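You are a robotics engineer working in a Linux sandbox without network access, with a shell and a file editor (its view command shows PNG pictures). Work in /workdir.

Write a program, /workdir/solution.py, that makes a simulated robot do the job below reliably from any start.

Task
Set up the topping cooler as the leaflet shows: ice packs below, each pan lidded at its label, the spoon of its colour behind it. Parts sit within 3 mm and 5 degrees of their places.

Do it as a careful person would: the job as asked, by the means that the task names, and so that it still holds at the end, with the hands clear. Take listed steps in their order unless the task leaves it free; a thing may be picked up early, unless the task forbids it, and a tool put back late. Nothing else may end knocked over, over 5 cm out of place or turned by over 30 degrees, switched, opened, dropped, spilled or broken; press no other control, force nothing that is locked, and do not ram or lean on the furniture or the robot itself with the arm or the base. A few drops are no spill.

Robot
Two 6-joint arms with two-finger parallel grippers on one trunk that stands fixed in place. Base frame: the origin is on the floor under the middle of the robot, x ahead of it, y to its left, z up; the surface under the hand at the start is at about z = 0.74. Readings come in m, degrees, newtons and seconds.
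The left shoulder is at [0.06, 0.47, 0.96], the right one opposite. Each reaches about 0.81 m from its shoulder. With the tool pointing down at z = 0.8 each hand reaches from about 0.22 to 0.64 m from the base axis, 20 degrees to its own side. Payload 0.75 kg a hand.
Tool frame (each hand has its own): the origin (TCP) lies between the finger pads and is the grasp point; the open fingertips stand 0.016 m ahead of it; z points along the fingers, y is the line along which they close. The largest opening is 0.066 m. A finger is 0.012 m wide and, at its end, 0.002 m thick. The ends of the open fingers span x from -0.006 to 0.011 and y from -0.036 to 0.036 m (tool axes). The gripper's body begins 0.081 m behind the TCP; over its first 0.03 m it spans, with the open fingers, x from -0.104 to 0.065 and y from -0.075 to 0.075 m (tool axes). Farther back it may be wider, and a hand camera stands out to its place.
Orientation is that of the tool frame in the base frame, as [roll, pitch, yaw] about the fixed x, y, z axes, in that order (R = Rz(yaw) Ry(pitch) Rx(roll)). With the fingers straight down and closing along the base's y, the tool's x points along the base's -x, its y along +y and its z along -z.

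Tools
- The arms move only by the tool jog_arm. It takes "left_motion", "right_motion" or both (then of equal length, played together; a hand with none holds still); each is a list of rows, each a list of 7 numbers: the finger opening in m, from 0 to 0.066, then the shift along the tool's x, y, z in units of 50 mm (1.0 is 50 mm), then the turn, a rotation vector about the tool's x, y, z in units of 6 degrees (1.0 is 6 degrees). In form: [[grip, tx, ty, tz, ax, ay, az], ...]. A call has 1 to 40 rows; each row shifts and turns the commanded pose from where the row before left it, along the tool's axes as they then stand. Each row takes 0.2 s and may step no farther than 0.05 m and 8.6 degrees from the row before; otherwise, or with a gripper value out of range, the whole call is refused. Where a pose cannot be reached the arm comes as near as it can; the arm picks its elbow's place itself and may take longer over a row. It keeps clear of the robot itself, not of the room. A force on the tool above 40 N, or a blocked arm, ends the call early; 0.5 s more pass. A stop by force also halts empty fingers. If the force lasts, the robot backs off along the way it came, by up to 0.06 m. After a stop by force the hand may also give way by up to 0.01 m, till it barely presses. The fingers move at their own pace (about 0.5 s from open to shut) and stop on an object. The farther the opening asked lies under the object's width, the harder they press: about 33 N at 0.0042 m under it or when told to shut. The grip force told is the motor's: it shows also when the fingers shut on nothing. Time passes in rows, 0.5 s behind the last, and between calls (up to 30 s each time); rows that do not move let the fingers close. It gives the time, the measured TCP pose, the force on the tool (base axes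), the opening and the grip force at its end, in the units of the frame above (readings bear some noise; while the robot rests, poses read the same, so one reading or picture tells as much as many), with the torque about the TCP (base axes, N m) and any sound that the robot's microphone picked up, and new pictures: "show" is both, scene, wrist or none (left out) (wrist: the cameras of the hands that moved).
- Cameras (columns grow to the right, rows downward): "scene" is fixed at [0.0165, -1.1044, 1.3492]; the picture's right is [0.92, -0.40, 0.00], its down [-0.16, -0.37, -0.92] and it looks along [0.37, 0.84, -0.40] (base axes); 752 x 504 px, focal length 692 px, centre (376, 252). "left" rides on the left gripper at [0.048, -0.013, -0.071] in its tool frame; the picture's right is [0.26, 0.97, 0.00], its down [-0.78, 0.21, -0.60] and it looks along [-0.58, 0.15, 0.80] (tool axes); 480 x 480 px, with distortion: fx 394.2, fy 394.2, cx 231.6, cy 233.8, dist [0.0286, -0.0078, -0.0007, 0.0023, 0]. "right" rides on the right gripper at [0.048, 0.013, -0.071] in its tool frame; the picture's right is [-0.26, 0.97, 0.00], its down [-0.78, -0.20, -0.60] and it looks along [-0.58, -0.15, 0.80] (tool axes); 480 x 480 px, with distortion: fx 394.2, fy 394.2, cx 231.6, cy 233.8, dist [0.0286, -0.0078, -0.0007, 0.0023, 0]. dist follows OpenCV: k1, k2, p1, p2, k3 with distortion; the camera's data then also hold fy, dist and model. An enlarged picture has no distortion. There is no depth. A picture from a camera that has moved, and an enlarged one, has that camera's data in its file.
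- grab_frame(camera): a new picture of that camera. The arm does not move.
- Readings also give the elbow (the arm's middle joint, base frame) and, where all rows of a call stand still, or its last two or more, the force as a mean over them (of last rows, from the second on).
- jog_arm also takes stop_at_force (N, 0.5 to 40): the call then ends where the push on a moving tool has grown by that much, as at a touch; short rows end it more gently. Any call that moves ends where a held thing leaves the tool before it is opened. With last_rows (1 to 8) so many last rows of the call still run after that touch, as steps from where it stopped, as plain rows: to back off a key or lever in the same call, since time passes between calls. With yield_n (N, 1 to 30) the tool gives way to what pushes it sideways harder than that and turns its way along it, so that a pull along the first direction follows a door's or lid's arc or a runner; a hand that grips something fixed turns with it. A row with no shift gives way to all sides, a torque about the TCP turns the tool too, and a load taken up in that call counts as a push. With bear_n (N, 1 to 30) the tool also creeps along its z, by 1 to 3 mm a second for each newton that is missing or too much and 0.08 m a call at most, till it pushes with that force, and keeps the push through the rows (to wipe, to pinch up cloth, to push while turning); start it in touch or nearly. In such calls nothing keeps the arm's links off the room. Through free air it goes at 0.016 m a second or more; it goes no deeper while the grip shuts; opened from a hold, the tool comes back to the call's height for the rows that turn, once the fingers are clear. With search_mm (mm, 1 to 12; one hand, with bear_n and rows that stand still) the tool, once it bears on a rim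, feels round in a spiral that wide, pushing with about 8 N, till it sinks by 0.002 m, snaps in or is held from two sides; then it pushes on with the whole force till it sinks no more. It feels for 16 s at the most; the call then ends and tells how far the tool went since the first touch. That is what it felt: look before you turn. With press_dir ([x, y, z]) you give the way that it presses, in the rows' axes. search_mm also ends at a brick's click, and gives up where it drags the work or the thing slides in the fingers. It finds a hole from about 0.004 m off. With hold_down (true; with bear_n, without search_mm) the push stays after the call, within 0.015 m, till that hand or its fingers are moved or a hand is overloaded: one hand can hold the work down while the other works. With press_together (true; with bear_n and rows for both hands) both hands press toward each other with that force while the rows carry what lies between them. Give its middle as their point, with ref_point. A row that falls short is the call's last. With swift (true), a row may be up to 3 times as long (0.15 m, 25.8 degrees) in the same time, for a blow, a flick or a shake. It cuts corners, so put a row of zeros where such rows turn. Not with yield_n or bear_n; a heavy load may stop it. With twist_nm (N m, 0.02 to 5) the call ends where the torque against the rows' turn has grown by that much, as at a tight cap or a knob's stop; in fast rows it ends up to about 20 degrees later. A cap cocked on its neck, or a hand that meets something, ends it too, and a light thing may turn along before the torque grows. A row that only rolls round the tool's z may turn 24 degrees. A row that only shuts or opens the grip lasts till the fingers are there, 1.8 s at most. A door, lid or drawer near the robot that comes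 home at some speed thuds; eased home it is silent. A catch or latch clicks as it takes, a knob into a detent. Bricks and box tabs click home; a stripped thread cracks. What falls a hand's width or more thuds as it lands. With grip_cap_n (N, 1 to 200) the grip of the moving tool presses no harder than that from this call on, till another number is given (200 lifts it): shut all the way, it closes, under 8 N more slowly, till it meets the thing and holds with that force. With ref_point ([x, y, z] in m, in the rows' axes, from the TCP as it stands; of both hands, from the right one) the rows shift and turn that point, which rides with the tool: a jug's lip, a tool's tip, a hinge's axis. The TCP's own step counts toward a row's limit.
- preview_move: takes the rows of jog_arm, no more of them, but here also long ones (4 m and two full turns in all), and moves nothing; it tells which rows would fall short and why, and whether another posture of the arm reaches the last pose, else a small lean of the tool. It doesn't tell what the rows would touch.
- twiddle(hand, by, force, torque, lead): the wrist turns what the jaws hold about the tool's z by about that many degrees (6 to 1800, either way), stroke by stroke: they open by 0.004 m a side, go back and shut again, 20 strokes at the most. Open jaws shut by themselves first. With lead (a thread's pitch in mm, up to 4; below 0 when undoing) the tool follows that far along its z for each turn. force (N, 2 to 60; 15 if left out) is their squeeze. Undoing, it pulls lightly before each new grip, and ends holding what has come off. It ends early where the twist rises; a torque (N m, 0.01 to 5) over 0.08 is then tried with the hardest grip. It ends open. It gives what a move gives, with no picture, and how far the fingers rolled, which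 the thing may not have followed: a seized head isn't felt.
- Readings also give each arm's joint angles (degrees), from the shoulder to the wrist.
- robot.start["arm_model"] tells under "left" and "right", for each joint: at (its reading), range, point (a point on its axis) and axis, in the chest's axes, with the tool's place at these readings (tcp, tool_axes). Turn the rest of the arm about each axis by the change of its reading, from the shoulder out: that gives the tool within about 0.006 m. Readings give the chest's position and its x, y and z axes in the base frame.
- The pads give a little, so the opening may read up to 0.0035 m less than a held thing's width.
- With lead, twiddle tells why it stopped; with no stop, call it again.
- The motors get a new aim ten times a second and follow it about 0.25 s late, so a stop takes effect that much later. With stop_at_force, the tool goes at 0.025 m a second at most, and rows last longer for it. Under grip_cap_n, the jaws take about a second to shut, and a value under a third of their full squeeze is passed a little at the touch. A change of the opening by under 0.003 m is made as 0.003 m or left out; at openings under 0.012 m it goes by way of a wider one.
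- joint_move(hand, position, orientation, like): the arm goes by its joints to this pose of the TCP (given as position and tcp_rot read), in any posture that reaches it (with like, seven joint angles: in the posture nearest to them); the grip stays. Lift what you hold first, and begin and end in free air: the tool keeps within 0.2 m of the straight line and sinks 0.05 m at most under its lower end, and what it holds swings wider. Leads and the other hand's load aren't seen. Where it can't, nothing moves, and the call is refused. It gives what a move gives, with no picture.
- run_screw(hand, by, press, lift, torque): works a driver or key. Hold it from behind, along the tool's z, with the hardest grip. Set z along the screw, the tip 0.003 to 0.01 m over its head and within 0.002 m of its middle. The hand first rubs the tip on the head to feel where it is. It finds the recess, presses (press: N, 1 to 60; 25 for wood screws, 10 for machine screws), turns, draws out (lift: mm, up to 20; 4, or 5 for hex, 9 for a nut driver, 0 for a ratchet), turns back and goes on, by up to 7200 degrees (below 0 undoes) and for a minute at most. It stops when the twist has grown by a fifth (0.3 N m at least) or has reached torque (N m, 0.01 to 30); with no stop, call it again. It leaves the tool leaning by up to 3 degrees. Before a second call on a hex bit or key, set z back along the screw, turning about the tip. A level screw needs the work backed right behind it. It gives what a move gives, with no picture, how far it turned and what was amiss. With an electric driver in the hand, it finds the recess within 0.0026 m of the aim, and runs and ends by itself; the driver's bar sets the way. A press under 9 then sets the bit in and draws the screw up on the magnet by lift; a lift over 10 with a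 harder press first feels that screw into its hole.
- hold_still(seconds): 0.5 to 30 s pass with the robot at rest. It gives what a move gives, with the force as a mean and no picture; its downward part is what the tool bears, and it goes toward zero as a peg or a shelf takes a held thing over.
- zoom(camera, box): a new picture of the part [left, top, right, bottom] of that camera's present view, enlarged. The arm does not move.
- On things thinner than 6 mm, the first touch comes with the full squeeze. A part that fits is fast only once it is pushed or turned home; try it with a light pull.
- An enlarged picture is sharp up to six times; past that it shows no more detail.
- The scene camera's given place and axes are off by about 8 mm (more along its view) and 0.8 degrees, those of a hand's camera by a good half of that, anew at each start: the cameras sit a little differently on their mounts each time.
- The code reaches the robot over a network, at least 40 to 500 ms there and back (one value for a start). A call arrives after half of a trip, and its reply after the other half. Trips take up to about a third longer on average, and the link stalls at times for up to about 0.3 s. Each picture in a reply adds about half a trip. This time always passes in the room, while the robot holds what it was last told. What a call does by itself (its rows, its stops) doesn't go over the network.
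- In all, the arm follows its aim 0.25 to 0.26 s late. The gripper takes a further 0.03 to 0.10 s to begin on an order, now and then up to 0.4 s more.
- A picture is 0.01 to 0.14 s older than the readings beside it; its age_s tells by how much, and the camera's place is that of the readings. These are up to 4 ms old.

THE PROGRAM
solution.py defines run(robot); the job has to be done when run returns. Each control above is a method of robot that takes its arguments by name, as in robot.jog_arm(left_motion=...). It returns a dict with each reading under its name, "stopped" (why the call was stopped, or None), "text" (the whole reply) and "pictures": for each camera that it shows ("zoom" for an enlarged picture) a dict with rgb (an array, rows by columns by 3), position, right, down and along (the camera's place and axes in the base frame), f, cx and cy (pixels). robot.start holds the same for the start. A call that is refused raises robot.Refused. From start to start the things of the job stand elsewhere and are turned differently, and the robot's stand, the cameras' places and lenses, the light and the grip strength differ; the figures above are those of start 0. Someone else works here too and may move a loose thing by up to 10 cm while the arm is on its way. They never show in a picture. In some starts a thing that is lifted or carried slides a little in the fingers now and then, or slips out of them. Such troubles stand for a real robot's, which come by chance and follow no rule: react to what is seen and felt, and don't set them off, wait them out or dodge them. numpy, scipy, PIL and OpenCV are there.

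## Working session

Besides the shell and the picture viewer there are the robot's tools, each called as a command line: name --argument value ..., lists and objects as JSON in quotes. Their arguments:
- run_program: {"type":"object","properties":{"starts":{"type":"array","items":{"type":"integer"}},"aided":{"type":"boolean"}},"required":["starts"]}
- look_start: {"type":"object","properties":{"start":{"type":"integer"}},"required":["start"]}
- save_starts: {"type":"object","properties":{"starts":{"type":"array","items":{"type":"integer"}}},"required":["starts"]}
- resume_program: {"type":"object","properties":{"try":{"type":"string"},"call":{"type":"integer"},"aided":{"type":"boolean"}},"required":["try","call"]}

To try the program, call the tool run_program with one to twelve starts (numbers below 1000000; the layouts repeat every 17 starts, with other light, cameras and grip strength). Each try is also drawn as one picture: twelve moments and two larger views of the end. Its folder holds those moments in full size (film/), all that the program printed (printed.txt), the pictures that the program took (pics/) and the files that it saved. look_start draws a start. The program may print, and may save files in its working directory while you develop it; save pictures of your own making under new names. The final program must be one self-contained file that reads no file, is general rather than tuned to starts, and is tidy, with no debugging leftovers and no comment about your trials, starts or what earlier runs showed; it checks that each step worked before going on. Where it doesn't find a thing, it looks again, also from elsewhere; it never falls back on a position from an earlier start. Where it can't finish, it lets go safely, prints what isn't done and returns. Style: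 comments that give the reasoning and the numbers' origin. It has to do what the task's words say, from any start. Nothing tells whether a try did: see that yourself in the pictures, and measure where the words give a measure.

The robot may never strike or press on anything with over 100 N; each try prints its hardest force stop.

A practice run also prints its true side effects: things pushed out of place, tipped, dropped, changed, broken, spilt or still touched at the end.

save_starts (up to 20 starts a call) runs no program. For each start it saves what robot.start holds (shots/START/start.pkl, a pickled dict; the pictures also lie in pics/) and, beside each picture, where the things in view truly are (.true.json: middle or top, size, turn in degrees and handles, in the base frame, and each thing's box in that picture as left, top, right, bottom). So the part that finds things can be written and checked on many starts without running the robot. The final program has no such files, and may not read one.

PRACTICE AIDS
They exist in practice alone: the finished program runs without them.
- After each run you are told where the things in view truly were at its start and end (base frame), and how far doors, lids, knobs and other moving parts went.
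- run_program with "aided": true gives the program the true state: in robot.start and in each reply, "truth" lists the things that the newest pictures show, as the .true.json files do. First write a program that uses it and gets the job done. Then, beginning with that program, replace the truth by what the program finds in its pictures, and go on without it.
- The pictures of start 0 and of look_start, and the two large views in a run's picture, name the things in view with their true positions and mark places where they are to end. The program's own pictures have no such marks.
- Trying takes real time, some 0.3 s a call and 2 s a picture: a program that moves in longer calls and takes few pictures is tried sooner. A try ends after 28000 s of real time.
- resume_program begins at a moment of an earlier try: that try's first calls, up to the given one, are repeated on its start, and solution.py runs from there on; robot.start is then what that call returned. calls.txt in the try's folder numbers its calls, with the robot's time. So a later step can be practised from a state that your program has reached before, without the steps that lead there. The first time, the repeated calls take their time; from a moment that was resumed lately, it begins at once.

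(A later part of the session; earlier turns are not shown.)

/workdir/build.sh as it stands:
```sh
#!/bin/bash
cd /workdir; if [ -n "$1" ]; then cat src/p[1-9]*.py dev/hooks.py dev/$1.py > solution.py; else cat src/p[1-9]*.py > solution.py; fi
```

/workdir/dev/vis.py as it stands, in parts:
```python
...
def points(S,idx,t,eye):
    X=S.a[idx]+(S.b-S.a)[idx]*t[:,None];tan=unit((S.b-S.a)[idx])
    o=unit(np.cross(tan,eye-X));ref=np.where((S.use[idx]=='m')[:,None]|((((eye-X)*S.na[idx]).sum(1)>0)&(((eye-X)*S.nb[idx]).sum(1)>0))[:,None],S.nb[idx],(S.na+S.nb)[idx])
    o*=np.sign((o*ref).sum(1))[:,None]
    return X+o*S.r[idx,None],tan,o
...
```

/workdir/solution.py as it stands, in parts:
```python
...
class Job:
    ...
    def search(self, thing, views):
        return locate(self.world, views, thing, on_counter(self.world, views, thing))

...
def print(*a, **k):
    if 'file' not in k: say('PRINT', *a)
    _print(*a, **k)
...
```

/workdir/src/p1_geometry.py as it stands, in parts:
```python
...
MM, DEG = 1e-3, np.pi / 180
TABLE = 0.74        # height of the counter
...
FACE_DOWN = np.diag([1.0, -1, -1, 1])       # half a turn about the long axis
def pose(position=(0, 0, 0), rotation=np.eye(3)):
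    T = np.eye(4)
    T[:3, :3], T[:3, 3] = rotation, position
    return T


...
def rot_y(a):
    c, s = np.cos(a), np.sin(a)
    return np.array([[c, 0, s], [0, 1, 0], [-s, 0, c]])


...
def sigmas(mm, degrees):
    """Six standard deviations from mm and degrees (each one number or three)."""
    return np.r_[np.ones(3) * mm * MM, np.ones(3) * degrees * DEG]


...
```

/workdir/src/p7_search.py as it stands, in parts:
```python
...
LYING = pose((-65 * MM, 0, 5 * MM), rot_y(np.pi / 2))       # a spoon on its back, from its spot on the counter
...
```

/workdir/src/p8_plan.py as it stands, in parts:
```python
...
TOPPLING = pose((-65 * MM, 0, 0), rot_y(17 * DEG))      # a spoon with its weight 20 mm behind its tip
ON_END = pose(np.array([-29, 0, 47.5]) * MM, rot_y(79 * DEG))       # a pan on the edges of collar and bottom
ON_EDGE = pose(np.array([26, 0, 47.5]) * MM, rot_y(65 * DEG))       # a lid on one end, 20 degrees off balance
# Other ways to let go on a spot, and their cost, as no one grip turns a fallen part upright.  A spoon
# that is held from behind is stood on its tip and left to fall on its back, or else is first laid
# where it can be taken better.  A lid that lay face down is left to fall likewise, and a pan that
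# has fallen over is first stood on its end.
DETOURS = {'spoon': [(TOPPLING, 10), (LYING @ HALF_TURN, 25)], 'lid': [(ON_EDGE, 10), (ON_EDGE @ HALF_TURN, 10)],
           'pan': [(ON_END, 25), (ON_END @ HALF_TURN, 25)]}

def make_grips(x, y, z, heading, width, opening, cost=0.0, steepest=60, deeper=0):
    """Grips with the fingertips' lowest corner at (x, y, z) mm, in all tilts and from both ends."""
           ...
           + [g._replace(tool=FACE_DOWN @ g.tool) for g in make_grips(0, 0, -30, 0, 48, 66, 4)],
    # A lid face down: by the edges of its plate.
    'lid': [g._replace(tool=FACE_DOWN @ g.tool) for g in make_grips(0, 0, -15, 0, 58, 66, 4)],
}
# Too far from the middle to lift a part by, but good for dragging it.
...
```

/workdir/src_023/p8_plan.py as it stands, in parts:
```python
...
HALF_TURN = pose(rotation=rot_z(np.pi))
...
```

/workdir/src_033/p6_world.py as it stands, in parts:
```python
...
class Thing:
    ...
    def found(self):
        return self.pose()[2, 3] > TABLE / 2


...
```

```bash
cd /workdir; cat src/p7_search.py
```

```text
# ---------------------------------------------------------------------------- finding things

COLOURS = ('red', 'blue', 'brown')
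LYING = pose((-65 * MM, 0, 5 * MM), rot_y(np.pi / 2))       # a spoon on its back, from its spot on the counter
# For each kind: its colour class (None: its own colour) and the mean height of what has that colour, mm.
LOOKS = {'cooler': ('dark', 36), 'leaflet': ('pale', 3), 'frame': ('pale', 10), 'stand': ('pale', 30),
         'lid': ('pale', 9), 'ice pack': ('cyan', 12), 'pan': (None, 48), 'spoon': (None, 6)}
CELL = 3 * MM
MAP = np.stack(np.meshgrid(np.arange(0.19, 0.96, CELL), np.arange(-0.66, 0.66, CELL), [TABLE]), -1)[:, :, 0]


def colour_classes(world, view):
    """Masks of the picture's colours.  They are taken relative to the counter's beige, which
    cancels exposure and colour cast; white and grey things are then 0.15 to 0.4 less warm."""
    if view.classes is None:
        spots = apply(inv(world.camera(view.camera, view.readings)), MAP[::3, ::3].reshape(-1, 3))
        seen = np.log(view.colours(view.project(spots)[None])[0] + 8)[view.inside(spots)]
        warm, red = seen[:, 0] - seen[:, 2], seen[:, 0] - seen[:, 1]
        beige = seen[(warm > 0.13) & (warm < 0.55) & (red < 0.75 * warm) & (seen.mean(1) > np.log(85))]
        if len(beige) > 60:
            world.counter_colour[view.camera] = np.median(beige, 0)
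        r, g, b = np.moveaxis(np.log(np.maximum(view.image, 0) + 8) - world.counter_colour[view.camera], 2, 0)
        light, warm, red = (r + g + b) / 3, r - b, r - g
        grey = (warm < -0.13) & (warm > -0.43)
        cyan = (warm < -0.43) & (red < 0.5 * warm) & (light > -0.7)
        view.classes = {'bare': (np.abs(warm) < 0.11) & (np.abs(red) < 0.05) & (light > -0.7),
                        'pale': grey & (light > -0.5), 'dark': grey & (light < -0.25), 'cyan': cyan,
                        'blue': (warm < -0.43) & ~cyan, 'red': red > 0.45,
                        'brown': (red > 0.06) & (red < 0.45) & (light < -0.25)}
    return view.classes


def colour_at(world, views, points, thing=None):
    """For each colour class, its share among the sightings of these points; None if there are few."""
    votes = []
    for view in views:
        p = apply(inv(world.camera(view.camera, view.readings)), points)
        p = p[view.inside(p)]
        u, v = view.project(p[world.visibility(view, thing)(p)]).round().astype(int).T
        votes.append([mask[v, u] for mask in colour_classes(world, view).values()])
    votes = np.concatenate(votes, 1)
    return dict(zip(views[0].classes, votes.mean(1))) if votes.shape[1] > len(points) / 4 else None


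def colour_of(thing):
    return LOOKS[thing.kind][0] or thing.colour


def coloured_points(thing):
    """Points on what has the thing's colour, which for a pan is only its collar."""
    return thing.shape.skin[thing.shape.skin[:, 2] > 37 * MM] if thing.kind == 'pan' else thing.shape.skin


def outlines(world, view, things):
    """A picture that is 1 where these things are, else 0."""
    back, mask = inv(world.camera(view.camera, view.readings)), np.zeros(view.size[::-1], np.float32)
    for thing in things:
        for box in thing.shape.boxes:
            points = apply(back @ thing.pose(view.readings), corners(*box)).reshape(8, 3)
            if points[:, 2].min() > 0.01:
                cv2.fillConvexPoly(mask, cv2.convexHull(view.project(points).round().astype(np.int32)), 1)
    return mask


def colour_map(world, views, thing):
    """A plan of the counter: 1 where the thing's colour shows, -1 where another does, 0 where
    the robot or a known thing is in the way."""
    total, count = np.zeros((2, *MAP.shape[:2]), np.float32)
    for view in views:
        back = inv(world.camera(view.camera, view.readings))
        free = (world.robot_depth(view) > 8) * (1 - outlines(world, view, [t for t in world.things if t is not thing]))
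        points = apply(back, MAP + UP * LOOKS[thing.kind][1] * MM)
        pixel = view.project(points)
        # A view counts by how steeply it looks down, which is how true its plan is.
        weight = view.inside(points) * view.colours(pixel, free) * (unit(points) @ back[:3, 2]) ** 4
        total += weight * view.colours(pixel, colour_classes(world, view)[colour_of(thing)] * np.float32(2) - 1)
        count += weight
    return total / np.maximum(count, 0.02)


def candidates(world, views, thing, count):
    """The poses on the counter at which the thing's footprint fits its colour best."""
    plan = colour_map(world, views, thing)
    rest = LYING if thing.kind == 'spoon' else np.eye(4)
    boxes = thing.shape.boxes
    if thing.kind == 'leaflet':     # only its foot lies in the counter's plane
        boxes = [np.array([boxes[0, 0], boxes[0, 1] * (-0.7, 1, 1)])]
    # The cooler and the leaflet face the robot; the parts but the spoons look the same from both ends.
    span = {'cooler': 40, 'leaflet': 40, 'spoon': 180}.get(thing.kind, 90)
    yaws, half = np.arange(-span, span, 5) * DEG, int(thing.shape.size / 2 / CELL) + 7
    scores = []
    for yaw in yaws:
        inner = np.zeros((2 * half + 1, 2 * half + 1), np.float32)
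        for box in boxes:
            outline = apply(pose(rotation=rot_z(yaw)) @ rest, corners(*box)).reshape(8, 3)[:, :2] / CELL + half
            cv2.fillConvexPoly(inner, cv2.convexHull((outline * 8).round().astype(np.int32)), 1, shift=3)
        ring = cv2.dilate(inner, cv2.getStructuringElement(cv2.MORPH_ELLIPSE, (11, 11))) - inner
        scores.append(cv2.filter2D(plan, -1, inner / inner.sum() - 0.7 * ring / ring.sum(),
                                   borderType=cv2.BORDER_CONSTANT))
    best, turn = np.max(scores, 0), np.argmax(scores, 0)
    found = []
    least = max(0.6, 0.7 * best.max())      # a perfect match gives 1.7, a plain area of the colour 0.3
    while len(found) < count and best.max() > least:
        cell = np.unravel_index(best.argmax(), best.shape)
        found.append(on_table(*MAP[cell][:2], yaws[turn[cell]]) @ rest)
        best[np.linalg.norm(MAP - MAP[cell], axis=2) < 0.045] = 0
    return found


def standing(mm, degrees):
    """The doubt about a thing that rests on the counter, whose height and level are known well."""
    return sigmas(np.array([mm, mm, 1.2]), np.array([0.2, 0.2, degrees]))


def trespasses(world, thing):
    """Does the thing, as now estimated, lie deep inside the counter or another thing?  Then the fit
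    has slid onto other edges."""
    if apply(thing.pose(), thing.shape.skin)[:, 2].min() < TABLE - 8 * MM:
        return True
    middle = apply(thing.pose(), thing.shape.boxes.mean(1))
    hollow = {'lid': world.all('pan'), 'spoon': world.all('cooler') + world.all('stand')}.get(thing.kind, [])
    return any((box_distance(apply(back, middle), shape.boxes) < -1.5 * MM).mean() > 0.3
               for shape, back in world.obstacles([thing, *hollow]))


def locate(world, views, thing, guesses):
    """Try (pose, doubt) guesses for a thing against the pictures' edges, and keep the best one; of
    nearly equal ones, the first.  False, with nothing changed, if none is borne out.
    """
    before, best, outcome = world.belief.snapshot(), SUPPORT[thing.kind] + 0.05, None
    for T, doubt in guesses:
        thing.estimate.value = T
        # Doubts are given in level axes, also for a spoon that lies.
        world.belief.forget(thing.estimate, doubt, pose(thing.shape.middle * (thing.kind == 'spoon'), T[:3, :3].T))
        fits = [(world.fit(view, thing), view) for view in views]
        fits = sorted([f for f in fits if f[0]], key=lambda f: -f[0].support * f[0].count)
        if fits:
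            world.take_in(fits[0][1], thing, fits[0][0])
            # The other views are now judged strictly, against what the first one has found.
            again = [fits[0][0]] + [world.fit(view, thing, learn=True) for _, view in fits[1:4]]
            counts, supports = np.array([(f.count, f.support) for f in again if f]).T
            score = counts @ supports / (counts.sum() + 5)
            if thing.kind == 'lid' and thing.pose()[2, 2] < 0:
                score -= 0.15       # what it gains just by hiding the faint edges of its knob
            if score > best and not trespasses(world, thing):
                best, outcome = score + 0.02, world.belief.snapshot()
        world.belief.restore(before)
    world.belief.restore(outcome or before)
    return outcome is not None


def on_counter(world, views, thing):
    """Guesses for a thing that rests anywhere on the counter; a spoon may lie on either face."""
    doubt = standing(15, 4) if thing.kind in ('cooler', 'leaflet') else standing(6, 5)
    faces = (np.eye(4), HALF_TURN) if thing.kind == 'spoon' else (np.eye(4),)
    return [(T @ face, doubt) for T in candidates(world, views, thing, 4) for face in faces]


class Silhouettes:
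    """Judges poses of a part by its colours: the area of them that it covers in the pictures, less
    the area of other colours.  What the robot or a known thing would hide counts nothing."""

    SHRINK = 3      # the pictures are taken this much coarser

    def __init__(self, world, views, thing, rng):
        self.views, self.cameras = views, [world.camera(view.camera, view.readings) for view in views]
        self.layers = self.blurred = [self.layer(world, view, thing) for view in views]
        # Points that are spread evenly over the part's surface.  A pan's tub is pale.
        boxes = thing.shape.boxes
        areas = np.prod(boxes[:, 1] - boxes[:, 0], 1)[:, None] / (boxes[:, 1] - boxes[:, 0])
        box, axis = np.divmod(rng.choice(areas.size, 600, p=areas.ravel() / areas.sum()), 3)
        normals = np.eye(3)[axis] * rng.choice((-1, 1), (600, 1))
        points = boxes[box, 0] + np.where(normals, normals > 0, rng.random((600, 3))) * (boxes[box, 1] - boxes[box, 0])
        outer = np.flatnonzero(box_distance(points + normals * MM, boxes) > 0)[:200]
        self.pale = (points[outer, 2] < 34 * MM) & (thing.kind == 'pan')
        self.middle = points[outer].mean(0)
        self.points, self.normals = np.float32(points[outer] - self.middle), np.float32(normals[outer])

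    def layer(self, world, view, thing):
        """For each pixel: the worth of the part's colour and of pale, and the depth of what is known."""
        known = [t for t in world.things if t is not thing and t.found()]
        coarse, camera = np.s_[::self.SHRINK, ::self.SHRINK], world.camera(view.camera, view.readings)
        depth = world.robot_depth(view)[coarse].copy()
        v, u = np.indices(depth.shape).reshape(2, -1) * self.SHRINK
        rays = np.c_[(np.c_[u, v] - view.centre) / view.f, np.ones(len(u))]
        for other in known:
            M = inv(other.pose(view.readings)) @ camera
            enter, leave = crossings(M[None, :3, 3], rays @ M[:3, :3].T, other.shape.boxes)
            depth = np.minimum(depth, np.where((enter < leave) & (enter > 0), enter, 9).min(1).reshape(depth.shape))
        worths = []
        for colour in (colour_of(thing), 'pale'):
            # A colour that a known thing would explain is worth little.
            alike = [t for t in known if colour_of(t) == colour or (colour == 'pale' and t.kind == 'pan')]
            worths.append(np.where(colour_classes(world, view)[colour], 1 - 0.9 * outlines(world, view, alike), -1)[coarse])
        return np.dstack([*worths, depth]).astype(np.float32)

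    def blur(self, width):
        """Blur the colours by about that width at the counter."""
        self.blurred = [layer.copy() for layer in self.layers]
        for layer, view, camera in zip(self.blurred, self.views, self.cameras):
            pixels = width * view.f / self.SHRINK * abs(camera[2, 2]) / (camera[2, 3] - TABLE)
            # A thin part must not drown in its background.
            layer[..., :2] = cv2.GaussianBlur(np.maximum(layer[..., :2], -0.3 if width > 6 * MM else -1), (0, 0), pixels)

    def worths(self, points, pale=False):
        """For each view, what it shows at these points of the room."""
        for view, camera, layer in zip(self.views, self.cameras, self.blurred):
            p = apply(np.float32(inv(camera)), points)
            pixel = np.float32(view.project(p) / self.SHRINK)
            seen = cv2.remap(layer, pixel, None, cv2.INTER_LINEAR)
            yield np.where(pale, seen[..., 1] / 2, seen[..., 0]) * (p[..., 2] < seen[..., 2] + 3 * MM)

    def score(self, places, turns):
        points = np.float32(places)[:, None] + self.points @ np.float32(turns).transpose(0, 2, 1)
        total = -np.maximum(TABLE - points[..., 2].min(1), 0) / (10 * MM)
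        for camera, worth in zip(self.cameras, self.worths(points, self.pale)):
            sight = np.einsum('nij,ni->nj', turns, unit(camera[:3, 3] - places))
            total += (worth * np.maximum(np.float32(sight) @ self.normals.T, 0)).mean(1)
        return total


def tumbled(world, views, thing, near, radius):
    """Guesses for a part that has fallen near a point, and may lie anyhow on other things.

    A crowd of random poses starts where the part's colour shows, and climbs toward the best silhouettes.
    """
    rng, count = np.random.default_rng(0), 6000
    judge = Silhouettes(world, views, thing, rng)
    judge.blur(5 * MM)
    places = rng.uniform((*(near[:2] - radius), TABLE), (*(near[:2] + radius), world.CEILING), (600, 600, 3))
    places = places.reshape(-1, 3)[np.argsort(-sum(judge.worths(places)).ravel())[:count]]
    turns = (Rotation.from_rotvec(rng.uniform(-np.pi, np.pi, (count, 1)) * UP)
             * Rotation.from_rotvec(rng.normal(size=(count, 3)) * (1, 1, 0) * rng.choice((15, 90), (count, 1)) * DEG)
             * Rotation.from_matrix(LYING[:3, :3] if thing.kind == 'spoon' else np.eye(3))).as_matrix()
    for width in np.array([12, 7, 4, 2.5, 1.5]) * MM:
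        judge.blur(width)
        scores = judge.score(places, turns)
        for _ in range(int(0.08 / width)):
            stride = rng.uniform(0, width, (len(places), 1))
            moved = places + rng.normal(size=places.shape) * stride
            turned = turns @ Rotation.from_rotvec(rng.normal(size=places.shape) * stride / thing.shape.reach).as_matrix()
            trial = judge.score(moved, turned)
            better = trial > scores
            places[better], turns[better], scores[better] = moved[better], turned[better], trial[better]
        best = np.argsort(-scores)[:len(places) * 2 // 5]
        places, turns = places[best], turns[best]
    found = []
    for place, R in zip(places, turns):
        T = pose(place - R @ judge.middle, R)
        if all(mismatch(thing.shape, T, other) > 5 * MM for other in found):
            found.append(T)
    # But for a pan, the silhouettes hardly change as a part is turned over; only for a lid and a
    # spoon does that matter.
    over = HALF_TURN if thing.kind == 'spoon' else pose(judge.middle) @ FACE_DOWN @ pose(-judge.middle)
    guesses = [T @ face for T in found[:4] for face in (np.eye(4), over)[:1 if thing.kind == 'pan' else 2]]
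    return [(T, sigmas(3, 6)) for T in guesses if T[2, 2] > 0 or thing.kind not in ('ice pack', 'frame')]


def mismatch(shape, A, B):
    """How far a shape's corners at pose A lie from its corners at pose B, whichever way round."""
    return cKDTree(apply(A, shape.corners)).query(apply(B, shape.corners))[0].max()


# ---------------------------------------------------------------------------- looking round

# Places (m), headings and tilts (degrees) of the left hand that together show its half of the counter.
SURVEY = ((0.30, 0.38, 1.08, -5, -8), (0.47, 0.34, 1.03, -10, -8), (0.36, 0.16, 1.02, -25, -10),
          (0.28, 0.18, 1.05, 5, -14))


def look_round(world, arm, shift=0.0):
    """Pictures of an arm's half of the counter; shift moves all viewpoints outward."""
    poses = [pose((x - shift / 2, (y + shift) * arm.side, z), lean((heading + 200 * shift) * arm.side * DEG, tilt * DEG))
             for x, y, z, heading, tilt in SURVEY]
    return world.look_from(arm, [arm.reach(T, 1) for T in poses])


def look_down(world, arm, cooler, front=0.0):
    """A picture of the cooler from straight above, or from that far in front.  Opposite edges then
    show alike, so that the drawings' errors cancel.  It is in a list, which may be empty."""
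    options, C = [], cooler.pose()
    for heading, tilt in itertools.product(range(0, 360, 10), range(-50, 21, 10)):
        T = world.aim(arm, apply(C, UP * RIM * MM), heading * DEG, tilt * DEG, 0.28)
        q, camera = arm.reach(T, 1), inv(C) @ T @ arm.mount.value
        if q is not None:
            crosswise = abs(camera[0, 1])       # lengthwise it fits between the fingers
            options.append((np.linalg.norm(camera[:2, 3] + (front, 0)) / 0.015 + 4 * crosswise + strain(arm, q), q))
    for _, q in sorted(options, key=lambda o: o[0])[:6]:
        views = world.look_from(arm, [q])
        if views:
            return views
    return []


def calibrate_mount(world, arm, views):
    """Find the camera's true place on the hand from the fingers' outlines.  In the mean of several
    pictures the room blurs away, also where it is as dark as the fingers.  False if they do not show."""
    views = [view for view in views if view.camera == arm.name]
    if not views:
        return False
    mean = copy.copy(views[0])
    mean.image = np.mean([view.image for view in views], 0)
    relation = (lambda: inv(arm.mount.value)), [arm.mount]
    fit = fit_edges(draw_fingers(mean.readings[arm.name].opening), mean, *world.belief.expect(*relation),
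                    lambda points: np.ones(len(points), bool))
    if fit is None or fit.support < 0.5:
        return False
    world.belief.fuse(*relation, fit.pose, fit.information)
    return True


def look_all_round(world, arm, target, count):
    """Pictures of a point from postures as unlike as can be, so that each side of a thing there
    shows, and each joint's offset."""
    obstacles, neighbour = world.obstacles(), world.keep_off(world.other(arm))
    options = []
    for heading, tilt, distance in itertools.product(range(0, 360, 15), range(-60, 61, 10), (0.27, 0.34)):
        T = world.aim(arm, target, heading * DEG, tilt * DEG, distance)
        q = arm.reach(T, 1)
        if (q is not None and (T @ arm.mount.value)[2, 2] < -0.5 and abs(q[3]) < 120 * DEG
                and abs(q[5]) < 150 * DEG and world.room(arm, q, obstacles, neighbour) > 0.02):
            options.append(q)
    chosen = [arm.true_joints()]
    for _ in range(min(count, len(options))):
        chosen.append(max(options, key=lambda q: np.linalg.norm((q - chosen) * (2, 2, 2, 1, 1.5, 0.7), axis=1).min()))
    return world.look_from(arm, sorted(chosen[1:], key=lambda q: q[5]))


def calibrate_arms(world, cooler, views, ignorant):
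    """Find the joints' offsets from all pictures of the cooler; False if they do not agree.

    A first fit, made with degrees of doubt, may settle on the wrong one of two close edges.  So
    there are three rounds, each from the last one's result with less doubt, the best fits first.
    """
    unknowns = [cooler.estimate] + [arm.offset for arm in world.arms.values()]
    doubts = [standing(15, 3), Arm.OFFSET, Arm.OFFSET]
    for share in (1, 0.4, 0.2):
        values = [unknown.value for unknown in unknowns]
        world.belief.restore(ignorant)
        for unknown, value, doubt in zip(unknowns, values, doubts):
            unknown.value = value
            world.belief.forget(unknown, np.maximum(doubt * share, np.minimum(doubt, standing(2, 0.5))))
        cooler.estimate.value = on_table(*values[0][:2, 3], yaw_of(values[0]))
        for view in views:
            view.depth = None
        fits = [(world.fit(view, cooler), view) for view in views]
        supports = []
        for _, view in sorted([f for f in fits if f[0] and f[0].count > 100], key=lambda f: -f[0].support):
            for arm in world.arms.values():
                arm.unsettle(0)
            fit = world.fit(view, cooler, learn=True)
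            supports.append(fit.support if fit else 0)
    for arm in world.arms.values():
        arm.unsettle(0)
    return len(supports) >= 6 and np.median(supports) > SUPPORT['cooler'] + 0.08
```

```bash
cd /workdir; cat dev/mc5.py; cat dev/fe.py; tail -5 dev/o1.txt | cut -c1-150
```

```text
import os
os.environ['OMP_NUM_THREADS']=os.environ['OPENBLAS_NUM_THREADS']='1'
from mc import *
from multiprocessing import Pool
cs=[c for c in pickle.load(open('cases.pkl','rb')) if c[5]=='dropped' and c[3].split()[-1] in ('lid','pan')]
def one(c):
    J,t=setup(c);W=J.world;h=t.shape.bounds[1,2]
    W.hand_over(t,None,sigmas(1,1),c[6]@pose(UP*h)@FACE_DOWN);out=[];t0=time.time()
    for k in range(5):
        try: leg=Planner(W,t,[]).plan(releases(t.kind,J.cooler.pose()@J.seats[t]),5+k)
        except Trouble as e: out.append(str(e));break
        if leg is None: out.append('NONE');break
        T=leg.give.thing;tilt=np.arccos(np.clip(T[2,2],-1,1))/DEG
        out.append(f"{leg.take.arm.name[0]}{leg.take.cost:.0f}+{leg.give.cost:.0f}>{'seat' if leg.final else 't%.0f'%tilt}")
        if leg.final: break
        if t.kind=='lid' and tilt>30: T=T@inv(ON_EDGE)
        W.hand_over(t,None,sigmas(1,1),T)
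    return f"{t.kind} {c[6][:2,3]} y{yaw_of(c[6])/DEG:.0f} {' '.join(out)} {time.time()-t0:.0f}s"
rng=np.random.default_rng(0)
for i in rng.permutation(len(cs))[:24]: print(one(cs[i]),flush=True)
"""evaluates the finder on recorded cases"""
import os
os.environ['OMP_NUM_THREADS']=os.environ['OPENBLAS_NUM_THREADS']='1'
import lib
from lib import *
from multiprocessing import Pool
cv2.setNumThreads(1)
C=pickle.load(open('fcases.pkl','rb'))
def load(k):
    c=C[k];views=[]
    J0=state(c['run'],c['start'],f"leg{c['n']:04d}",c['st'])
    for n,cam,pics in c['pics']:
        J=state(c['run'],c['start'],f'pic{n:04d}',c['st'])
        p=dict(next(iter(pics.values())));p['rgb']=cv2.imdecode(p['rgb'],-1)
        views.append(View(p,cam,J.world.readings()))
    i=next(i for i,t in enumerate(J.world.things) if not t.found() and t.name==c['name'])
    J.in_turn=lambda look:[];J.views=views[:-1];lib.from_aside=lambda *a:views[-1]
    return J,J.world.things[i],J0.world.things[i].pose(),views
def describe(thing,T):
    return f"{(apply(T,thing.shape.middle)*1000).round().astype(int)} y{yaw_of(T)/DEG:.0f} t{np.arccos(np.clip(T[2,2],-1,1))/DEG:.0f}"
def one(k):
    c=C[k];J,thing,last,views=load(k);t0=time.time()
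    G=J.guesses(thing,last);t1=time.time()
    ok=locate(J.world,J.views,thing,G);T=thing.pose();mid=apply(T,thing.shape.middle)
    t=min(c['truth'],key=lambda t:np.linalg.norm(t['centre']-mid),default=None)
    tilt=np.arccos(np.clip(T[2,2],-1,1))/DEG
    good=ok and t and np.linalg.norm((t['centre']-mid)*(1,1,2.5))<0.02 and abs(tilt-t['tilt'])<5
    s=f"{k} {'ok ' if good else 'BAD'} {c['name']} {describe(thing,T) if ok else None} | true {t and (t['centre'],t['yaw'],t['tilt'])} {t1-t0:.0f}+{time.time()-t1:.0f}s"
    if not good and os.environ.get('V'): s+='\n      '+'; '.join(describe(thing,T) for T,_ in G)
    return s
if __name__=='__main__':
    ks=list(map(int,sys.argv[1:])) or [k for k in range(len(C)) if k not in (40,42)]
    with Pool(2) as P:
        for s in P.imap(one,ks): print(s,flush=True)
      [373 -73 814] y-21 t4; [371 -72 813] y-19 t4; [373 -73 815] y-18 t4; [378 -74 814] y159 t1
34 ok  brown pan [387  41 772] y-43 t0 | true ([0.389, 0.043, 0.77], -133.0, 0) 45+1s
35 ok  blue pan [369 -37 770] y-26 t78 | true ([0.371, -0.037, 0.767], -119.0, 78) 39+1s
36 ok  lid [298   1 752] y-88 t0 | true ([0.3, 0.003, 0.753], 2.0, 0) 33+1s
37 ok  blue spoon [236 229 745] y-80 t90 | true ([0.238, 0.231, 0.745], -170.0, 90) 38+1s
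```

```bash
cd /workdir; python3 - <<'E'
p='src/p8_plan.py';s=open(p).read()
s=s.replace("""ON_EDGE = pose(np.array([26, 0, 47.5]) * MM, rot_y(65 * DEG))       # a lid on one end, 20 degrees off balance
""","")
s=s.replace("""# where it can be taken better.  A lid that lay face down is left to fall likewise, and a pan that
# has fallen over is first stood on its end.
DETOURS = {'spoon': [(TOPPLING, 10), (LYING @ HALF_TURN, 25)], 'lid': [(ON_EDGE, 10), (ON_EDGE @ HALF_TURN, 10)],
           'pan': [(ON_END, 25), (ON_END @ HALF_TURN, 25)]}""","""# where it can be taken better.  A pan that has fallen over is first stood on its end.
DETOURS = {'spoon': [(TOPPLING, 10), (LYING @ HALF_TURN, 25)], 'pan': [(ON_END, 25), (ON_END @ HALF_TURN, 25)]}""")
s=s.replace("""    # A lid face down: by the edges of its plate.
    'lid': [g._replace(tool=FACE_DOWN @ g.tool) for g in make_grips(0, 0, -15, 0, 58, 66, 4)],
""","")
open(p,'w').write(s)
E
diff src_033/p8_plan.py src/p8_plan.py; cat dev/e13.py; cat dev/e8.py; cat dev/e12.py; cat dev/bad.sh dev/sum.sh
```

```text
16c16
< # where it can be taken better.  A pan that lay on its side is stood on its end.
---
> # where it can be taken better.  A pan that has fallen over is first stood on its end.
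64c64
<     # A pan on either side: across its rim and its bottom.
---
>     # A pan on either side: across its rim and its bottom.  Face down: by its tub.
66c66,67
<             for g in make_grips(0, 0, 11, 0, 60, 66, 4)],
---
>             for g in make_grips(0, 0, 11, 0, 60, 66, 4)]
>            + [g._replace(tool=FACE_DOWN @ g.tool) for g in make_grips(0, 0, -30, 0, 48, 66, 4)],
# continue the job from a saved state, chosen by the resumed moment's time
CASES = [('027_start17', 784), ('027_start18', 1158), ('027_start19', 365), ('027_start23', 901), ('027_start26', 222)]
def body(R, job, W):
    job.draw_near = lambda: None
    Job.draw_near = lambda self: None; del job.draw_near
    job.faults = (Trouble, R.Refused, ValueError, np.linalg.LinAlgError)
    if LAST:
        keep = list(job.seats); first = job.wanting()[0]
        for t in keep[keep.index(first) + 1:]: job.seats.pop(t); job.under.pop(t, None)
    try: job.work()
    except job.faults as trouble: print(f'Giving up: {trouble}')
    job.finish(); print('unfinished', [t.name for t in job.unfinished()])
LAST = True
def run(robot):
    def mark(reply):
        return np.array(next(iter(reply['pictures'].values()))['position'] if reply.get('pictures') else reply['left_position'])
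    def mark_at(folder, n):
        f = open(f'/workdir/runs/{folder}/calls.pkl', 'rb'); pickle.load(f)
        for _ in range(n): c = pickle.load(f)
        return mark(c[2])
    folder, n = min(CASES, key=lambda c: np.linalg.norm(mark_at(*c) - mark(robot.start)))
    _print(folder, n)
    resumed(robot, folder, f'leg{n:04d}', body)
# injected drops at random rows of a carry
_rng = None; _armed = {}
DROP = {'ice pack': 0.25, 'frame': 0.25, 'pan': 0.25, 'lid': 0.25, 'spoon': 0.25}
_take = take
def take(world, thing, stance):
    global _rng
    if _rng is None: _rng = np.random.default_rng(int(abs(world.robot.start['left_position'][2] * 1e4 + world.robot.start['pictures']['scene']['rgb'].sum())) + 1)
    _take(world, thing, stance)
    _armed['on'] = thing.in_hand() and not _armed.get(id(thing)) and _rng.random() < DROP[thing.kind]
_jog = World.jog
def jog(self, arm, rows):
    if arm.load and _armed.get('on') and len(rows) > 9:
        _armed['on'] = False; _armed[id(arm.load)] = True
        k = int(_rng.integers(4, min(len(rows), 34) + 1)); wide = min(arm.opening + 0.012, OPEN)
        rows = [list(r) for r in rows[:k]] + [[wide, 0, 0, 0, 0, 0, 0]] * 2 + [[0, 0, 0, 0, 0, 0, 0]] * 4
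        rows[k - 1][0] = wide
        say('MOVED inject', arm.load.name, k); arm.synced = False
        try: return _jog(self, arm, rows)
        finally: arm.command = arm.fk(arm.joints)
    return _jog(self, arm, rows)
World.jog = jog
#!/bin/bash
for d in /workdir/runs/$1_start${2:-*}; do echo "=== $d $(grep -c '^LEG' $d/log.txt) legs"; grep -E "FIND|FOUND|PRINT|STOPPED|SOUND|REFUSED|MOVED|END|Error" $d/log.txt | sed -E 's/array//; s/  +/ /g' | uniq -c | cut -c5-${3:-170} | head -${4:-14}; done
#!/bin/bash
for d in /workdir/runs/$1_start${2:-*}; do echo "=== $d"; grep -E "^LEG|OFF|FIND|FOUND|PRINT|STOPPED|SOUND|REFUSED|MOVED|END|Error" $d/log.txt | sed -E 's/ g=[0-9.]+//; s/ q=\[[^]]*\]//g; s/array//; s/  +/ /g; s/ call//; s/tilt=//g; s/ 0\.7[0-9]* *\]/]/g' | cut -c1-${3:-150}; done
```

```bash
cd /workdir; cat dev/hooks.py; for s in 23 36 38 40 42 46; do echo == $s; grep -E "DROP|trying again|Giving|Not done" runs/035_start$s/log.txt | cut -c1-150 | head -12; done; ls runs | grep 035
```

```text
# ======== development hooks (not part of the final program)
cv2.setNumThreads(1)
import pickle, time, sys, os, types, traceback
np.set_printoptions(precision=3, suppress=True, linewidth=170)
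LOG = open('log.txt', 'w')
def say(*a):
    print(*a, file=LOG, flush=True)
log = say
_m = types.ModuleType('soln'); sys.modules['soln'] = _m
for _c in (Job, World, Arm, Thing, Belief, Unknown, Shape, View, Reading, Grip, Stance, Leg):
    _c.__module__ = 'soln'; setattr(_m, _c.__name__, _c)
class Loader(pickle.Unpickler):
    def find_class(s, module, name):
        return globals()[name] if name in ('Job','World','Arm','Thing','Belief','Unknown','Shape','View','Reading','Grip','Stance','Leg') else super().find_class(module, name)
    def persistent_load(s, key): return s.robot if key == 'robot' else SHAPES[key[6:]] if key.startswith('shape:') else [] if key == 'views' else (Trouble,) if key == 'faults' else {}
class Saver(pickle.Pickler):
    def persistent_id(s, o):
        if isinstance(o, Recorder): return 'robot'
        if isinstance(o, Shape): return 'shape:' + [k for k, v in SHAPES.items() if v is o][0]
        if o is s.job.views: return 'views'
        if o is s.job.faults: return 'faults'
        if any(o is a.skins for a in s.job.world.arms.values()): return 'skins'
def save_state(job, name):
    os.makedirs('state', exist_ok=True)
    p = Saver(open(f'state/{name}.pkl', 'wb')); p.job = job; p.dump(job)
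def _d(s):
    T = s.arm.fk(s.joints); return f"c={s.cost:.1f} tilt={np.arccos(-T[2,2])/DEG:.0f}{'F' if T[2,0]>0 else ''} q={(s.joints/DEG).round().astype(int)}"
_plan = Planner.plan
def plan(self, targets, patience):
    R = self.world.robot; t0 = time.time(); save_state(R.job, f'leg{R.n:04d}')
    leg = _plan(self, targets, patience)
    if leg is None: say('LEG none', R.n, self.thing.name); return None
    a, b = leg.take, leg.give
    say(f"{'leg' if self.thing.in_hand() else 'LEG'} call {R.n} t={R.last['time_s']:.0f} {self.thing.name} {a.arm.name} g={a.grip.cost:.1f} at {a.thing[:3,3]} {_d(a)} -> {'seat' if leg.final else 'spot'} {b.thing[:3,3]} {_d(b)} ({time.time()-t0:.0f}s)")
    return leg
Planner.plan = plan
_fits = []
_fit = World.fit
def fit(self, view, thing, learn=False):
    f = _fit(self, view, thing, learn); _fits.append(f"{view.camera[0]}{f.count}:{f.support:.2f}" if f else view.camera[0] + '-'); return f
World.fit = fit
_measure = measure
def measure(world, views, thing, *doubts, **k):
    old = thing.estimate.value; _fits.clear(); r = _measure(world, views, thing, *doubts, **k)
    if r is not None: say('    see', thing.name, r, *_fits, (between(old, thing.estimate.value) / sigmas(1, 1)).round(1))
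    return r
_locate = locate
def locate(world, views, thing, guesses):
    _fits.clear(); r = _locate(world, views, thing, guesses)
    say('  LOCATE', thing.name, r, thing.pose()[:3, 3], [T[:2, 3].round(2).tolist() for T, _ in guesses], *[f for f in _fits if f[1] != '-'][:24]); return r
_settle, _follow, _trace = World.settle, World.follow, []
def follow(self, arm, path):
    _follow(self, arm, path)
    if _trace: _trace.append(np.linalg.norm(arm.miss(_trace[0], arm.true_joints()), axis=1).max() / MM)
    elif len(path) > 6: say('      move', self.robot.n, arm.name, len(path), (path[-1] / DEG).round(), ((path[-1] - arm.true_joints()) / DEG).round(1))
def settle(self, arm, T, tolerance, tries=8):
    _trace[:] = [T, np.linalg.norm(arm.miss(T, arm.true_joints()), axis=1).max() / MM]
    try: return _settle(self, arm, T, tolerance, tries)
    finally: say('      settle', self.robot.n, np.array(_trace[1:]).round(1), (arm.bias / DEG).round(1)); _trace.clear()
World.settle, World.follow = settle, follow
_inspect = inspect
def inspect(world, arm, cooler, latest=None):
    _inspect(world, arm, cooler, latest); job = world.robot.job
    for t in job.seats:
        if t.holder is cooler:
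            d, a = job.offset(t)
            say('  OFF' if t is latest or latest is None else '  off', arm.name, t.name, (d / MM).round(1), round(a / DEG, 1), 'TRUE', true_error(job, t, job.seats[t]))
_find_again = Job.find_again
def find_again(self, thing):
    R = self.world.robot; say('FIND', R.n, thing.name, thing.pose()[:3, 3]); save_state(self, f'leg{R.n:04d}'); t0 = time.time()
    _find_again(self, thing)
    say('FOUND', R.n, thing.name, apply(thing.pose(), thing.shape.middle), round(yaw_of(thing.pose()) / DEG), thing.pose()[2, :3], thing.holder and thing.holder.name, R.seen.get(NAMES.get(thing.name, 'topping cooler')), f'{time.time() - t0:.0f}s')
Job.find_again = find_again
def draw(world, view):
    im = np.clip(view.image, 0, 255).astype(np.uint8)
    for t in world.things:
        if t.kind == 'leaflet': continue
        M = inv(world.camera(view.camera, view.readings)) @ t.pose(view.readings)
        for u in edge_samples(t.shape, view, M, world.visibility(view, t), 5).pixel:
            cv2.circle(im, tuple(u.round().astype(int)), 0, (255, 0, 255) if t.in_hand() else (0, 255, 0), -1)
    return im
class Recorder:
    def __init__(s, robot):
        s.seen = {}; s.r = robot; s.start = robot.start; s.Refused = robot.Refused; s.n = 0; s.file = open('calls.pkl', 'wb'); pickle.dump(robot.start, s.file); s.truth = robot.start.get('truth'); s.last = robot.start; s.job = None; s.view = None
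    def watch(s, truth):
        for name in {t['name'] for t in truth}:
            s.seen[name] = [(t['centre'], t['yaw'], t['tilt']) for t in truth if t['name'] == name]
    def flush(s):
        if s.view is not None and s.job.seats:
            os.makedirs('ov', exist_ok=True)
            cv2.imwrite(f'ov/{s.n:04d}.jpg', draw(s.job.world, s.view)[..., ::-1], [1, 95, cv2.IMWRITE_JPEG_SAMPLING_FACTOR, cv2.IMWRITE_JPEG_SAMPLING_FACTOR_444])
        s.view = None
    def __getattr__(s, name):
        f = getattr(s.r, name)
        def call(**kw):
            s.flush(); s.n += 1
            try: reply = f(**kw)
            except s.Refused as e:
                say('REFUSED', s.n, name, e); pickle.dump((name, kw, None), s.file); raise
            keep = {k: v for k, v in reply.items() if k != 'text' or reply.get('stopped')}
            keep['pictures'] = {c: {**p, 'rgb': cv2.imencode('.png', p['rgb'])[1]} for c, p in (reply.get('pictures') or {}).items()}
            pickle.dump((name, kw, keep), s.file); s.file.flush()
            if reply.get('truth'): s.watch(reply['truth']); s.truth = reply['truth']
            if 'left_position' in reply: s.last = reply
            if reply.get('stopped'): say('STOPPED', s.n, reply['text'][:300])
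            for line in reply['text'].split('\n'):
                if 'sound' in line.lower() or 'heard' in line.lower(): say('SOUND', s.n, line)
            return reply
        return call
    def save(s): s.flush(); s.file.close()
_picture = World.picture
def picture(self, *a, **k):
    view = _picture(self, *a, **k); R = self.robot
    if isinstance(R, Recorder) and R.job:
        R.view = view
        if R.job.seats: save_state(R.job, f'pic{R.n:04d}'); say('   picture', R.n, view.camera)
    return view
World.picture = picture
_print = print
def print(*a, **k):
    if 'file' not in k: say('PRINT', *a)
    _print(*a, **k)
_job_init = Job.__init__
def job_init(self, robot):
    _job_init(self, robot); robot.job = self
Job.__init__ = job_init
plain_run = run
def run(robot):
    R = Recorder(robot); t0 = time.time()
    try: plain_run(R)
    except Exception: print(traceback.format_exc())
    finally: R.save(); say('END', R.n, R.last['time_s'], time.time() - t0)
def resumed(robot, folder, name, body):
    R = Recorder(robot); R.start = pickle.load(open(f'/workdir/runs/{folder}/calls.pkl', 'rb')); R.n = int(name[3:]); R.last = {'time_s': 0}
    L = Loader(open(f'/workdir/runs/{folder}/state/{name}.pkl', 'rb')); L.robot = R; R.job = L.load(); t0 = time.time()
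    try: body(R, R.job, R.job.world)
    except Exception: print(traceback.format_exc())
    finally: R.save(); say('END', R.n, R.last['time_s'], time.time() - t0)
def truth_of(R, word):
    return [(t['centre'], t['yaw'], t['tilt']) for t in R.truth or [] if word in t['name']]
NAMES = {'ice pack': 'ice pack', 'frame': 'pan frame', 'red pan': 'strawberry pan', 'blue pan': 'blueberry pan', 'brown pan': 'chocolate chip pan', 'lid': 'topping lid', 'red spoon': 'red topping spoon', 'blue spoon': 'blue topping spoon', 'brown spoon': 'brown topping spoon'}
_note_truth = Recorder.flush
def flush(s):
    for t in s.truth or []:
        if t['name'] == 'topping cooler': s.__dict__['cooler_truth'] = t
    _note_truth(s)
Recorder.flush = flush
def true_error(job, thing, seat):
    R = job.world.robot; c = R.__dict__.get('cooler_truth')
    if not c: return None
    C = on_table(*c['centre'][:2], (c['yaw'] + 90) * DEG); want = apply(C @ seat, thing.shape.middle)
    ts = [t for t in R.truth or [] if t['name'] == NAMES[thing.name]]
    if not ts: return None
    t = min(ts, key=lambda t: np.linalg.norm(t['centre'] - want))
    return (C[:3, :3].T @ (t['centre'] - want) / MM).round(1), round((t['yaw'] - c['yaw'] + 45) % 90 - 45, 1), t['tilt']
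_drag = drag
def drag(world, thing, stance, place):
    R = world.robot; say('LEG drag', R.n, thing.name, thing.pose()[:3, 3], place[:3, 3], round(yaw_of(place) / DEG), stance.arm.name, _d(stance), R.__dict__.get('cooler_truth')); save_state(R.job, f'leg{R.n:04d}')
    r = _drag(world, thing, stance, place); say('LEG dragged', r, R.n, thing.pose()[:3, 3], yaw_of(thing.pose()) / DEG, truth_of(R, NAMES.get(thing.name, 'cooler'))); return r
== 23
== 36
PRINT the ice pack has slipped out of the fingers; trying again
PRINT Giving up: no hand can take the ice pack
PRINT Not done, as they are not in their places: ice pack, frame, brown pan, blue pan, red pan, lid, lid, lid, brown spoon, blue spoon, red spoon
== 38
PRINT the brown pan has slipped out of the fingers; trying again
PRINT the brown pan is not where it was; trying again
PRINT the brown pan is not where it was; trying again
PRINT the brown pan is not where it was; trying again
PRINT the brown pan is not where it was; trying again
PRINT the brown pan is not where it was; trying again
PRINT the brown pan is not where it was; trying again
PRINT the brown pan is not where it was; trying again
PRINT the brown pan is not where it was; trying again
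PRINT the right arm was stopped (stopped in row 3 (right hand): the force on the tool passed its limit at 41 N (the readings are from after the stop);
PRINT something is in the way of the right hand; trying again
PRINT something is in the way of the left hand; trying again
== 40
PRINT something is in the way of the right hand; trying again
PRINT something is in the way of the right hand; trying again
PRINT the red pan has slipped out of the fingers; trying again
PRINT the lid has slipped out of the fingers; trying again
PRINT the lid is not where it was; trying again
PRINT the lid is not where it was; trying again
PRINT the lid was missed by the fingers; trying again
PRINT the lid was missed by the fingers; trying again
PRINT the lid was missed by the fingers; trying again
PRINT the lid was missed by the fingers; trying again
PRINT the lid is not where it was; trying again
PRINT the lid was missed by the fingers; trying again
== 42
PRINT the frame is not where it was; trying again
PRINT the frame has slipped out of the fingers; trying again
PRINT no clear way for the left arm; trying again
PRINT the red pan has slipped out of the fingers; trying again
PRINT the lid has slipped out of the fingers; trying again
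PRINT the lid is not where it was; trying again
PRINT the lid is not where it was; trying again
PRINT the lid is not where it was; trying again
PRINT the lid is not where it was; trying again
PRINT the lid is not where it was; trying again
PRINT the lid is not where it was; trying again
PRINT the brown spoon is not where it was; trying again
== 46
PRINT the ice pack is not where it was; trying again
PRINT the frame has slipped out of the fingers; trying again
PRINT the blue pan has slipped out of the fingers; trying again
PRINT the blue pan is not where it was; trying again
PRINT the blue pan is not where it was; trying again
PRINT the blue pan is not where it was; trying again
PRINT the blue pan is not where it was; trying again
PRINT the blue pan is not where it was; trying again
PRINT the blue pan is not where it was; trying again
PRINT the blue pan cannot be found; trying again
PRINT the blue pan cannot be found; trying again
PRINT the blue pan cannot be found; trying again
035_start36
035_start38
035_start40
035_start42
035_start43
035_start46grep: runs/035_start23/log.txt: No such file or directory
```

```bash
cd /workdir; for i in $(seq 56); do grep -q '^done' dev/o1.txt && break; sleep 10; done; tail -n +40 dev/o1.txt | cut -c1-200
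```

```text
37 ok  blue spoon [236 229 745] y-80 t90 | true ([0.238, 0.231, 0.745], -170.0, 90) 38+1s
38 ok  red pan [ 338 -115  770] y2 t0 | true ([0.339, -0.115, 0.77], -89.0, 0) 35+1s
39 ok  lid [ 445 -197  754] y-13 t178 | true ([0.445, -0.199, 0.753], 77.0, 180) 37+2s
41 ok  lid [ 445 -198  754] y-13 t177 | true ([0.444, -0.199, 0.753], 77.0, 180) 36+2s
43 ok  lid [ 444 -202  753] y-12 t178 | true ([0.443, -0.203, 0.753], 78.0, 180) 36+2s
44 ok  frame [713 355 746] y-3 t0 | true ([0.71, 0.352, 0.746], -3.0, 0) 37+1s
45 ok  frame [477 367 781] y-127 t16 | true ([0.473, 0.364, 0.781], 51.0, 16) 40+2s
46 ok  red pan [516 140 808] y0 t0 | true ([0.514, 0.137, 0.806], -90.0, 0) 41+1s
47 ok  lid [ 552 -220  758] y-57 t10 | true ([0.546, -0.224, 0.757], -147.0, 11) 39+2s
48 BAD brown spoon [430 449 806] y10 t160 | true ([0.427, 0.444, 0.808], -76.0, 20) 41+1s
      [431 449 804] y-6 t153; [430 449 804] y174 t153; [431 451 803] y-1 t161; [430 451 802] y179 t161; [431 448 802] y0 t159; [430 448 802] y-180 t159; [431 453 805] y4 t161; [431 453 804] y-176 t161
49 BAD brown spoon [457 479 811] y167 t162 | true ([0.456, 0.474, 0.807], -92.0, 20) 40+1s
      [455 478 810] y167 t162; [458 479 802] y-14 t158; [458 479 802] y166 t158; [458 477 803] y-3 t153; [458 477 803] y177 t153; [458 479 808] y-16 t150; [458 479 808] y164 t150; [460 483 803] y2 t16
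50 ok  brown spoon [511 384 804] y-115 t20 | true ([0.507, 0.381, 0.807], -72.0, 20) 38+1s
51 ok  lid [506 -43 843] y-1 t0 | true ([0.507, -0.044, 0.843], 89.0, 0) 39+2s
52 ok  lid [ 649 -235  752] y10 t1 | true ([0.646, -0.237, 0.753], -80.0, 0) 37+2s
53 ok  red spoon [631 132 745] y88 t90 | true ([0.632, 0.131, 0.745], -2.0, 90) 39+1s
54 ok  ice pack [408 334 753] y111 t4 | true ([0.401, 0.333, 0.75], -69.0, 0) 39+1s
55 ok  frame [725 470 748] y77 t0 | true ([0.717, 0.471, 0.746], 77.0, 0) 41+1s
56 BAD blue pan [386  64 771] y65 t180 | true None 40+1s
      [ 427 -279  770] y-25 t0; [386  64 778] y62 t174; [387  64 777] y70 t166; [385  64 777] y-118 t175; [394  54 807] y88 t131
done
```

```bash
cd /workdir; python3 - <<'E'
p='src/p7_search.py';s=open(p).read()
old="""        self.points, self.normals = np.float32(points[outer] - self.middle), np.float32(normals[outer])
"""
new=old+"""        # Ice packs and the frame are the same on both faces, and a spoon does not stand on its handle.
        self.least_upright = {'ice pack': 0, 'frame': 0, 'spoon': -0.5}.get(thing.kind, -1.1)
"""
assert old in s; s=s.replace(old,new)
old="""        total = -np.maximum(TABLE - points[..., 2].min(1), 0) / (10 * MM)
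"""
new="""        total = -np.maximum(TABLE - points[..., 2].min(1), 0) / (10 * MM) - (turns[:, 2, 2] < self.least_upright)
"""
assert old in s; s=s.replace(old,new)
old=s[s.index("    # But for a pan, the silhouettes hardly change"):s.index("def mismatch")]
new="""    # The silhouettes of a lid and a spoon hardly tell which face is up.
    over = {'spoon': [HALF_TURN], 'lid': [pose(judge.middle) @ FACE_DOWN @ pose(-judge.middle)]}.get(thing.kind, [])
    return [(T @ face, sigmas(3, 6)) for T in found[:4] for face in [np.eye(4), *over]]


"""
s=s.replace(old,new)
open(p,'w').write(s)
E
head -20 dev/lib.py; cd dev; V=1 timeout 570 python3 fe.py 48 49 50 37 53 44 45 54 55 0 1 2 3 4 5 6 2>&1 | cut -c1-200
```

```text
"""offline helpers: loads src as one module"""
import glob,pickle,sys,json,time,os
exec(''.join(open(f).read() for f in sorted(glob.glob('/workdir/src/p[1-9]*.py'))))
np.set_printoptions(precision=3, suppress=True, linewidth=170)
log=print
class Fake:
    class Refused(Exception): pass
    def __init__(s,start): s.start=start
def shot(n): return pickle.load(open(f'/workdir/shots/{n}/start.pkl','rb'))
def calls(run,start=None):
    f=glob.glob(f'/workdir/runs/{run:03d}_*/calls.pkl')[0]
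    st,cs=pickle.load(open(f,'rb'))
    for name,kw,r in cs:
        if r:
            for p in r['pictures'].values(): p['rgb']=cv2.imdecode(p['rgb'],-1)
    return st,cs
def save(ims,fn,cols=3):
    h=max(i.shape[0] for i in ims);w=max(i.shape[1] for i in ims);rows=(len(ims)+cols-1)//cols;M=np.zeros((rows*h,cols*w,3),np.uint8)
    for k,i in enumerate(ims): M[k//cols*h:k//cols*h+i.shape[0],k%cols*w:k%cols*w+i.shape[1]]=np.clip(i,0,255) if i.ndim==3 else np.clip(i,0,255)[...,None]
    cv2.imwrite(fn,M[...,::-1])
48 ok  brown spoon [430 449 809] y5 t20 | true ([0.427, 0.444, 0.808], -76.0, 20) 39+1s
49 ok  brown spoon [458 478 808] y-16 t20 | true ([0.456, 0.474, 0.807], -92.0, 20) 40+1s
50 ok  brown spoon [513 383 808] y-40 t20 | true ([0.507, 0.381, 0.807], -72.0, 20) 39+1s
37 ok  blue spoon [236 229 745] y-80 t90 | true ([0.238, 0.231, 0.745], -170.0, 90) 39+1s
53 ok  red spoon [631 132 745] y88 t90 | true ([0.632, 0.131, 0.745], -2.0, 90) 38+1s
44 ok  frame [713 355 746] y-3 t0 | true ([0.71, 0.352, 0.746], -3.0, 0) 40+1s
45 ok  frame [477 367 781] y-127 t16 | true ([0.473, 0.364, 0.781], 51.0, 16) 40+2s
54 ok  ice pack [409 333 753] y-69 t4 | true ([0.401, 0.333, 0.75], -69.0, 0) 36+1s
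55 ok  frame [725 470 748] y77 t0 | true ([0.717, 0.471, 0.746], 77.0, 0) 41+1s
0 ok  brown pan [ 436 -323  771] y-176 t1 | true ([0.431, -0.319, 0.77], -86.0, 0) 40+1s
1 ok  brown pan [ 497 -209  770] y-7 t0 | true ([0.491, -0.216, 0.77], -97.0, 0) 38+1s
2 ok  ice pack [451 320 750] y72 t0 | true ([0.442, 0.324, 0.75], -107.0, 0) 40+1s
3 ok  frame [389 143 745] y84 t0 | true ([0.377, 0.151, 0.746], 85.0, 0) 39+1s
4 ok  red pan [ 486 -277  770] y-9 t0 | true ([0.481, -0.269, 0.77], -98.0, 0) 37+1s
5 ok  brown spoon [319 -27 745] y-52 t90 | true ([0.309, -0.019, 0.745], -141.0, 90) 36+1s
6 ok  brown pan [ 555 -365  770] y12 t0 | true ([0.548, -0.372, 0.77], -79.0, 0) 37+1s
```

```bash
cd /workdir; rm -rf src_036; cp -r src src_036; ./build.sh; python3 -m py_compile solution.py && python3 - <<'E'
import ast,re,builtins
s=open('solution.py').read();t=ast.parse(s)
print(len(s.splitlines()),'lines; longest',max(map(len,s.splitlines())))
names=[n.id for n in ast.walk(t) if isinstance(n,ast.Name) and isinstance(n.ctx,ast.Load)]+[n.attr for n in ast.walk(t) if isinstance(n,ast.Attribute)]
for n in ast.walk(t):
    if isinstance(n,(ast.FunctionDef,ast.ClassDef)) and n.name not in names and not n.name.startswith('__'): print('unused',n.name)
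for n in t.body:
    if isinstance(n,ast.Assign):
        for x in ast.walk(n.targets[0]):
            if isinstance(x,ast.Name) and x.id not in names: print('unused const',x.id)
print([l for l in s.splitlines() if re.search(r'open\(|pickle|truth|trial|start \d|runs? ',l) and ('#' in l or 'open(' in l or 'truth' in l)])
E
rm -rf __pycache__; df -h /workdir | tail -1; du -sh runs
```

```text
2544 lines; longest 125
[]
/dev/vda        252G   16G   66G  20% /
14G	runs
```

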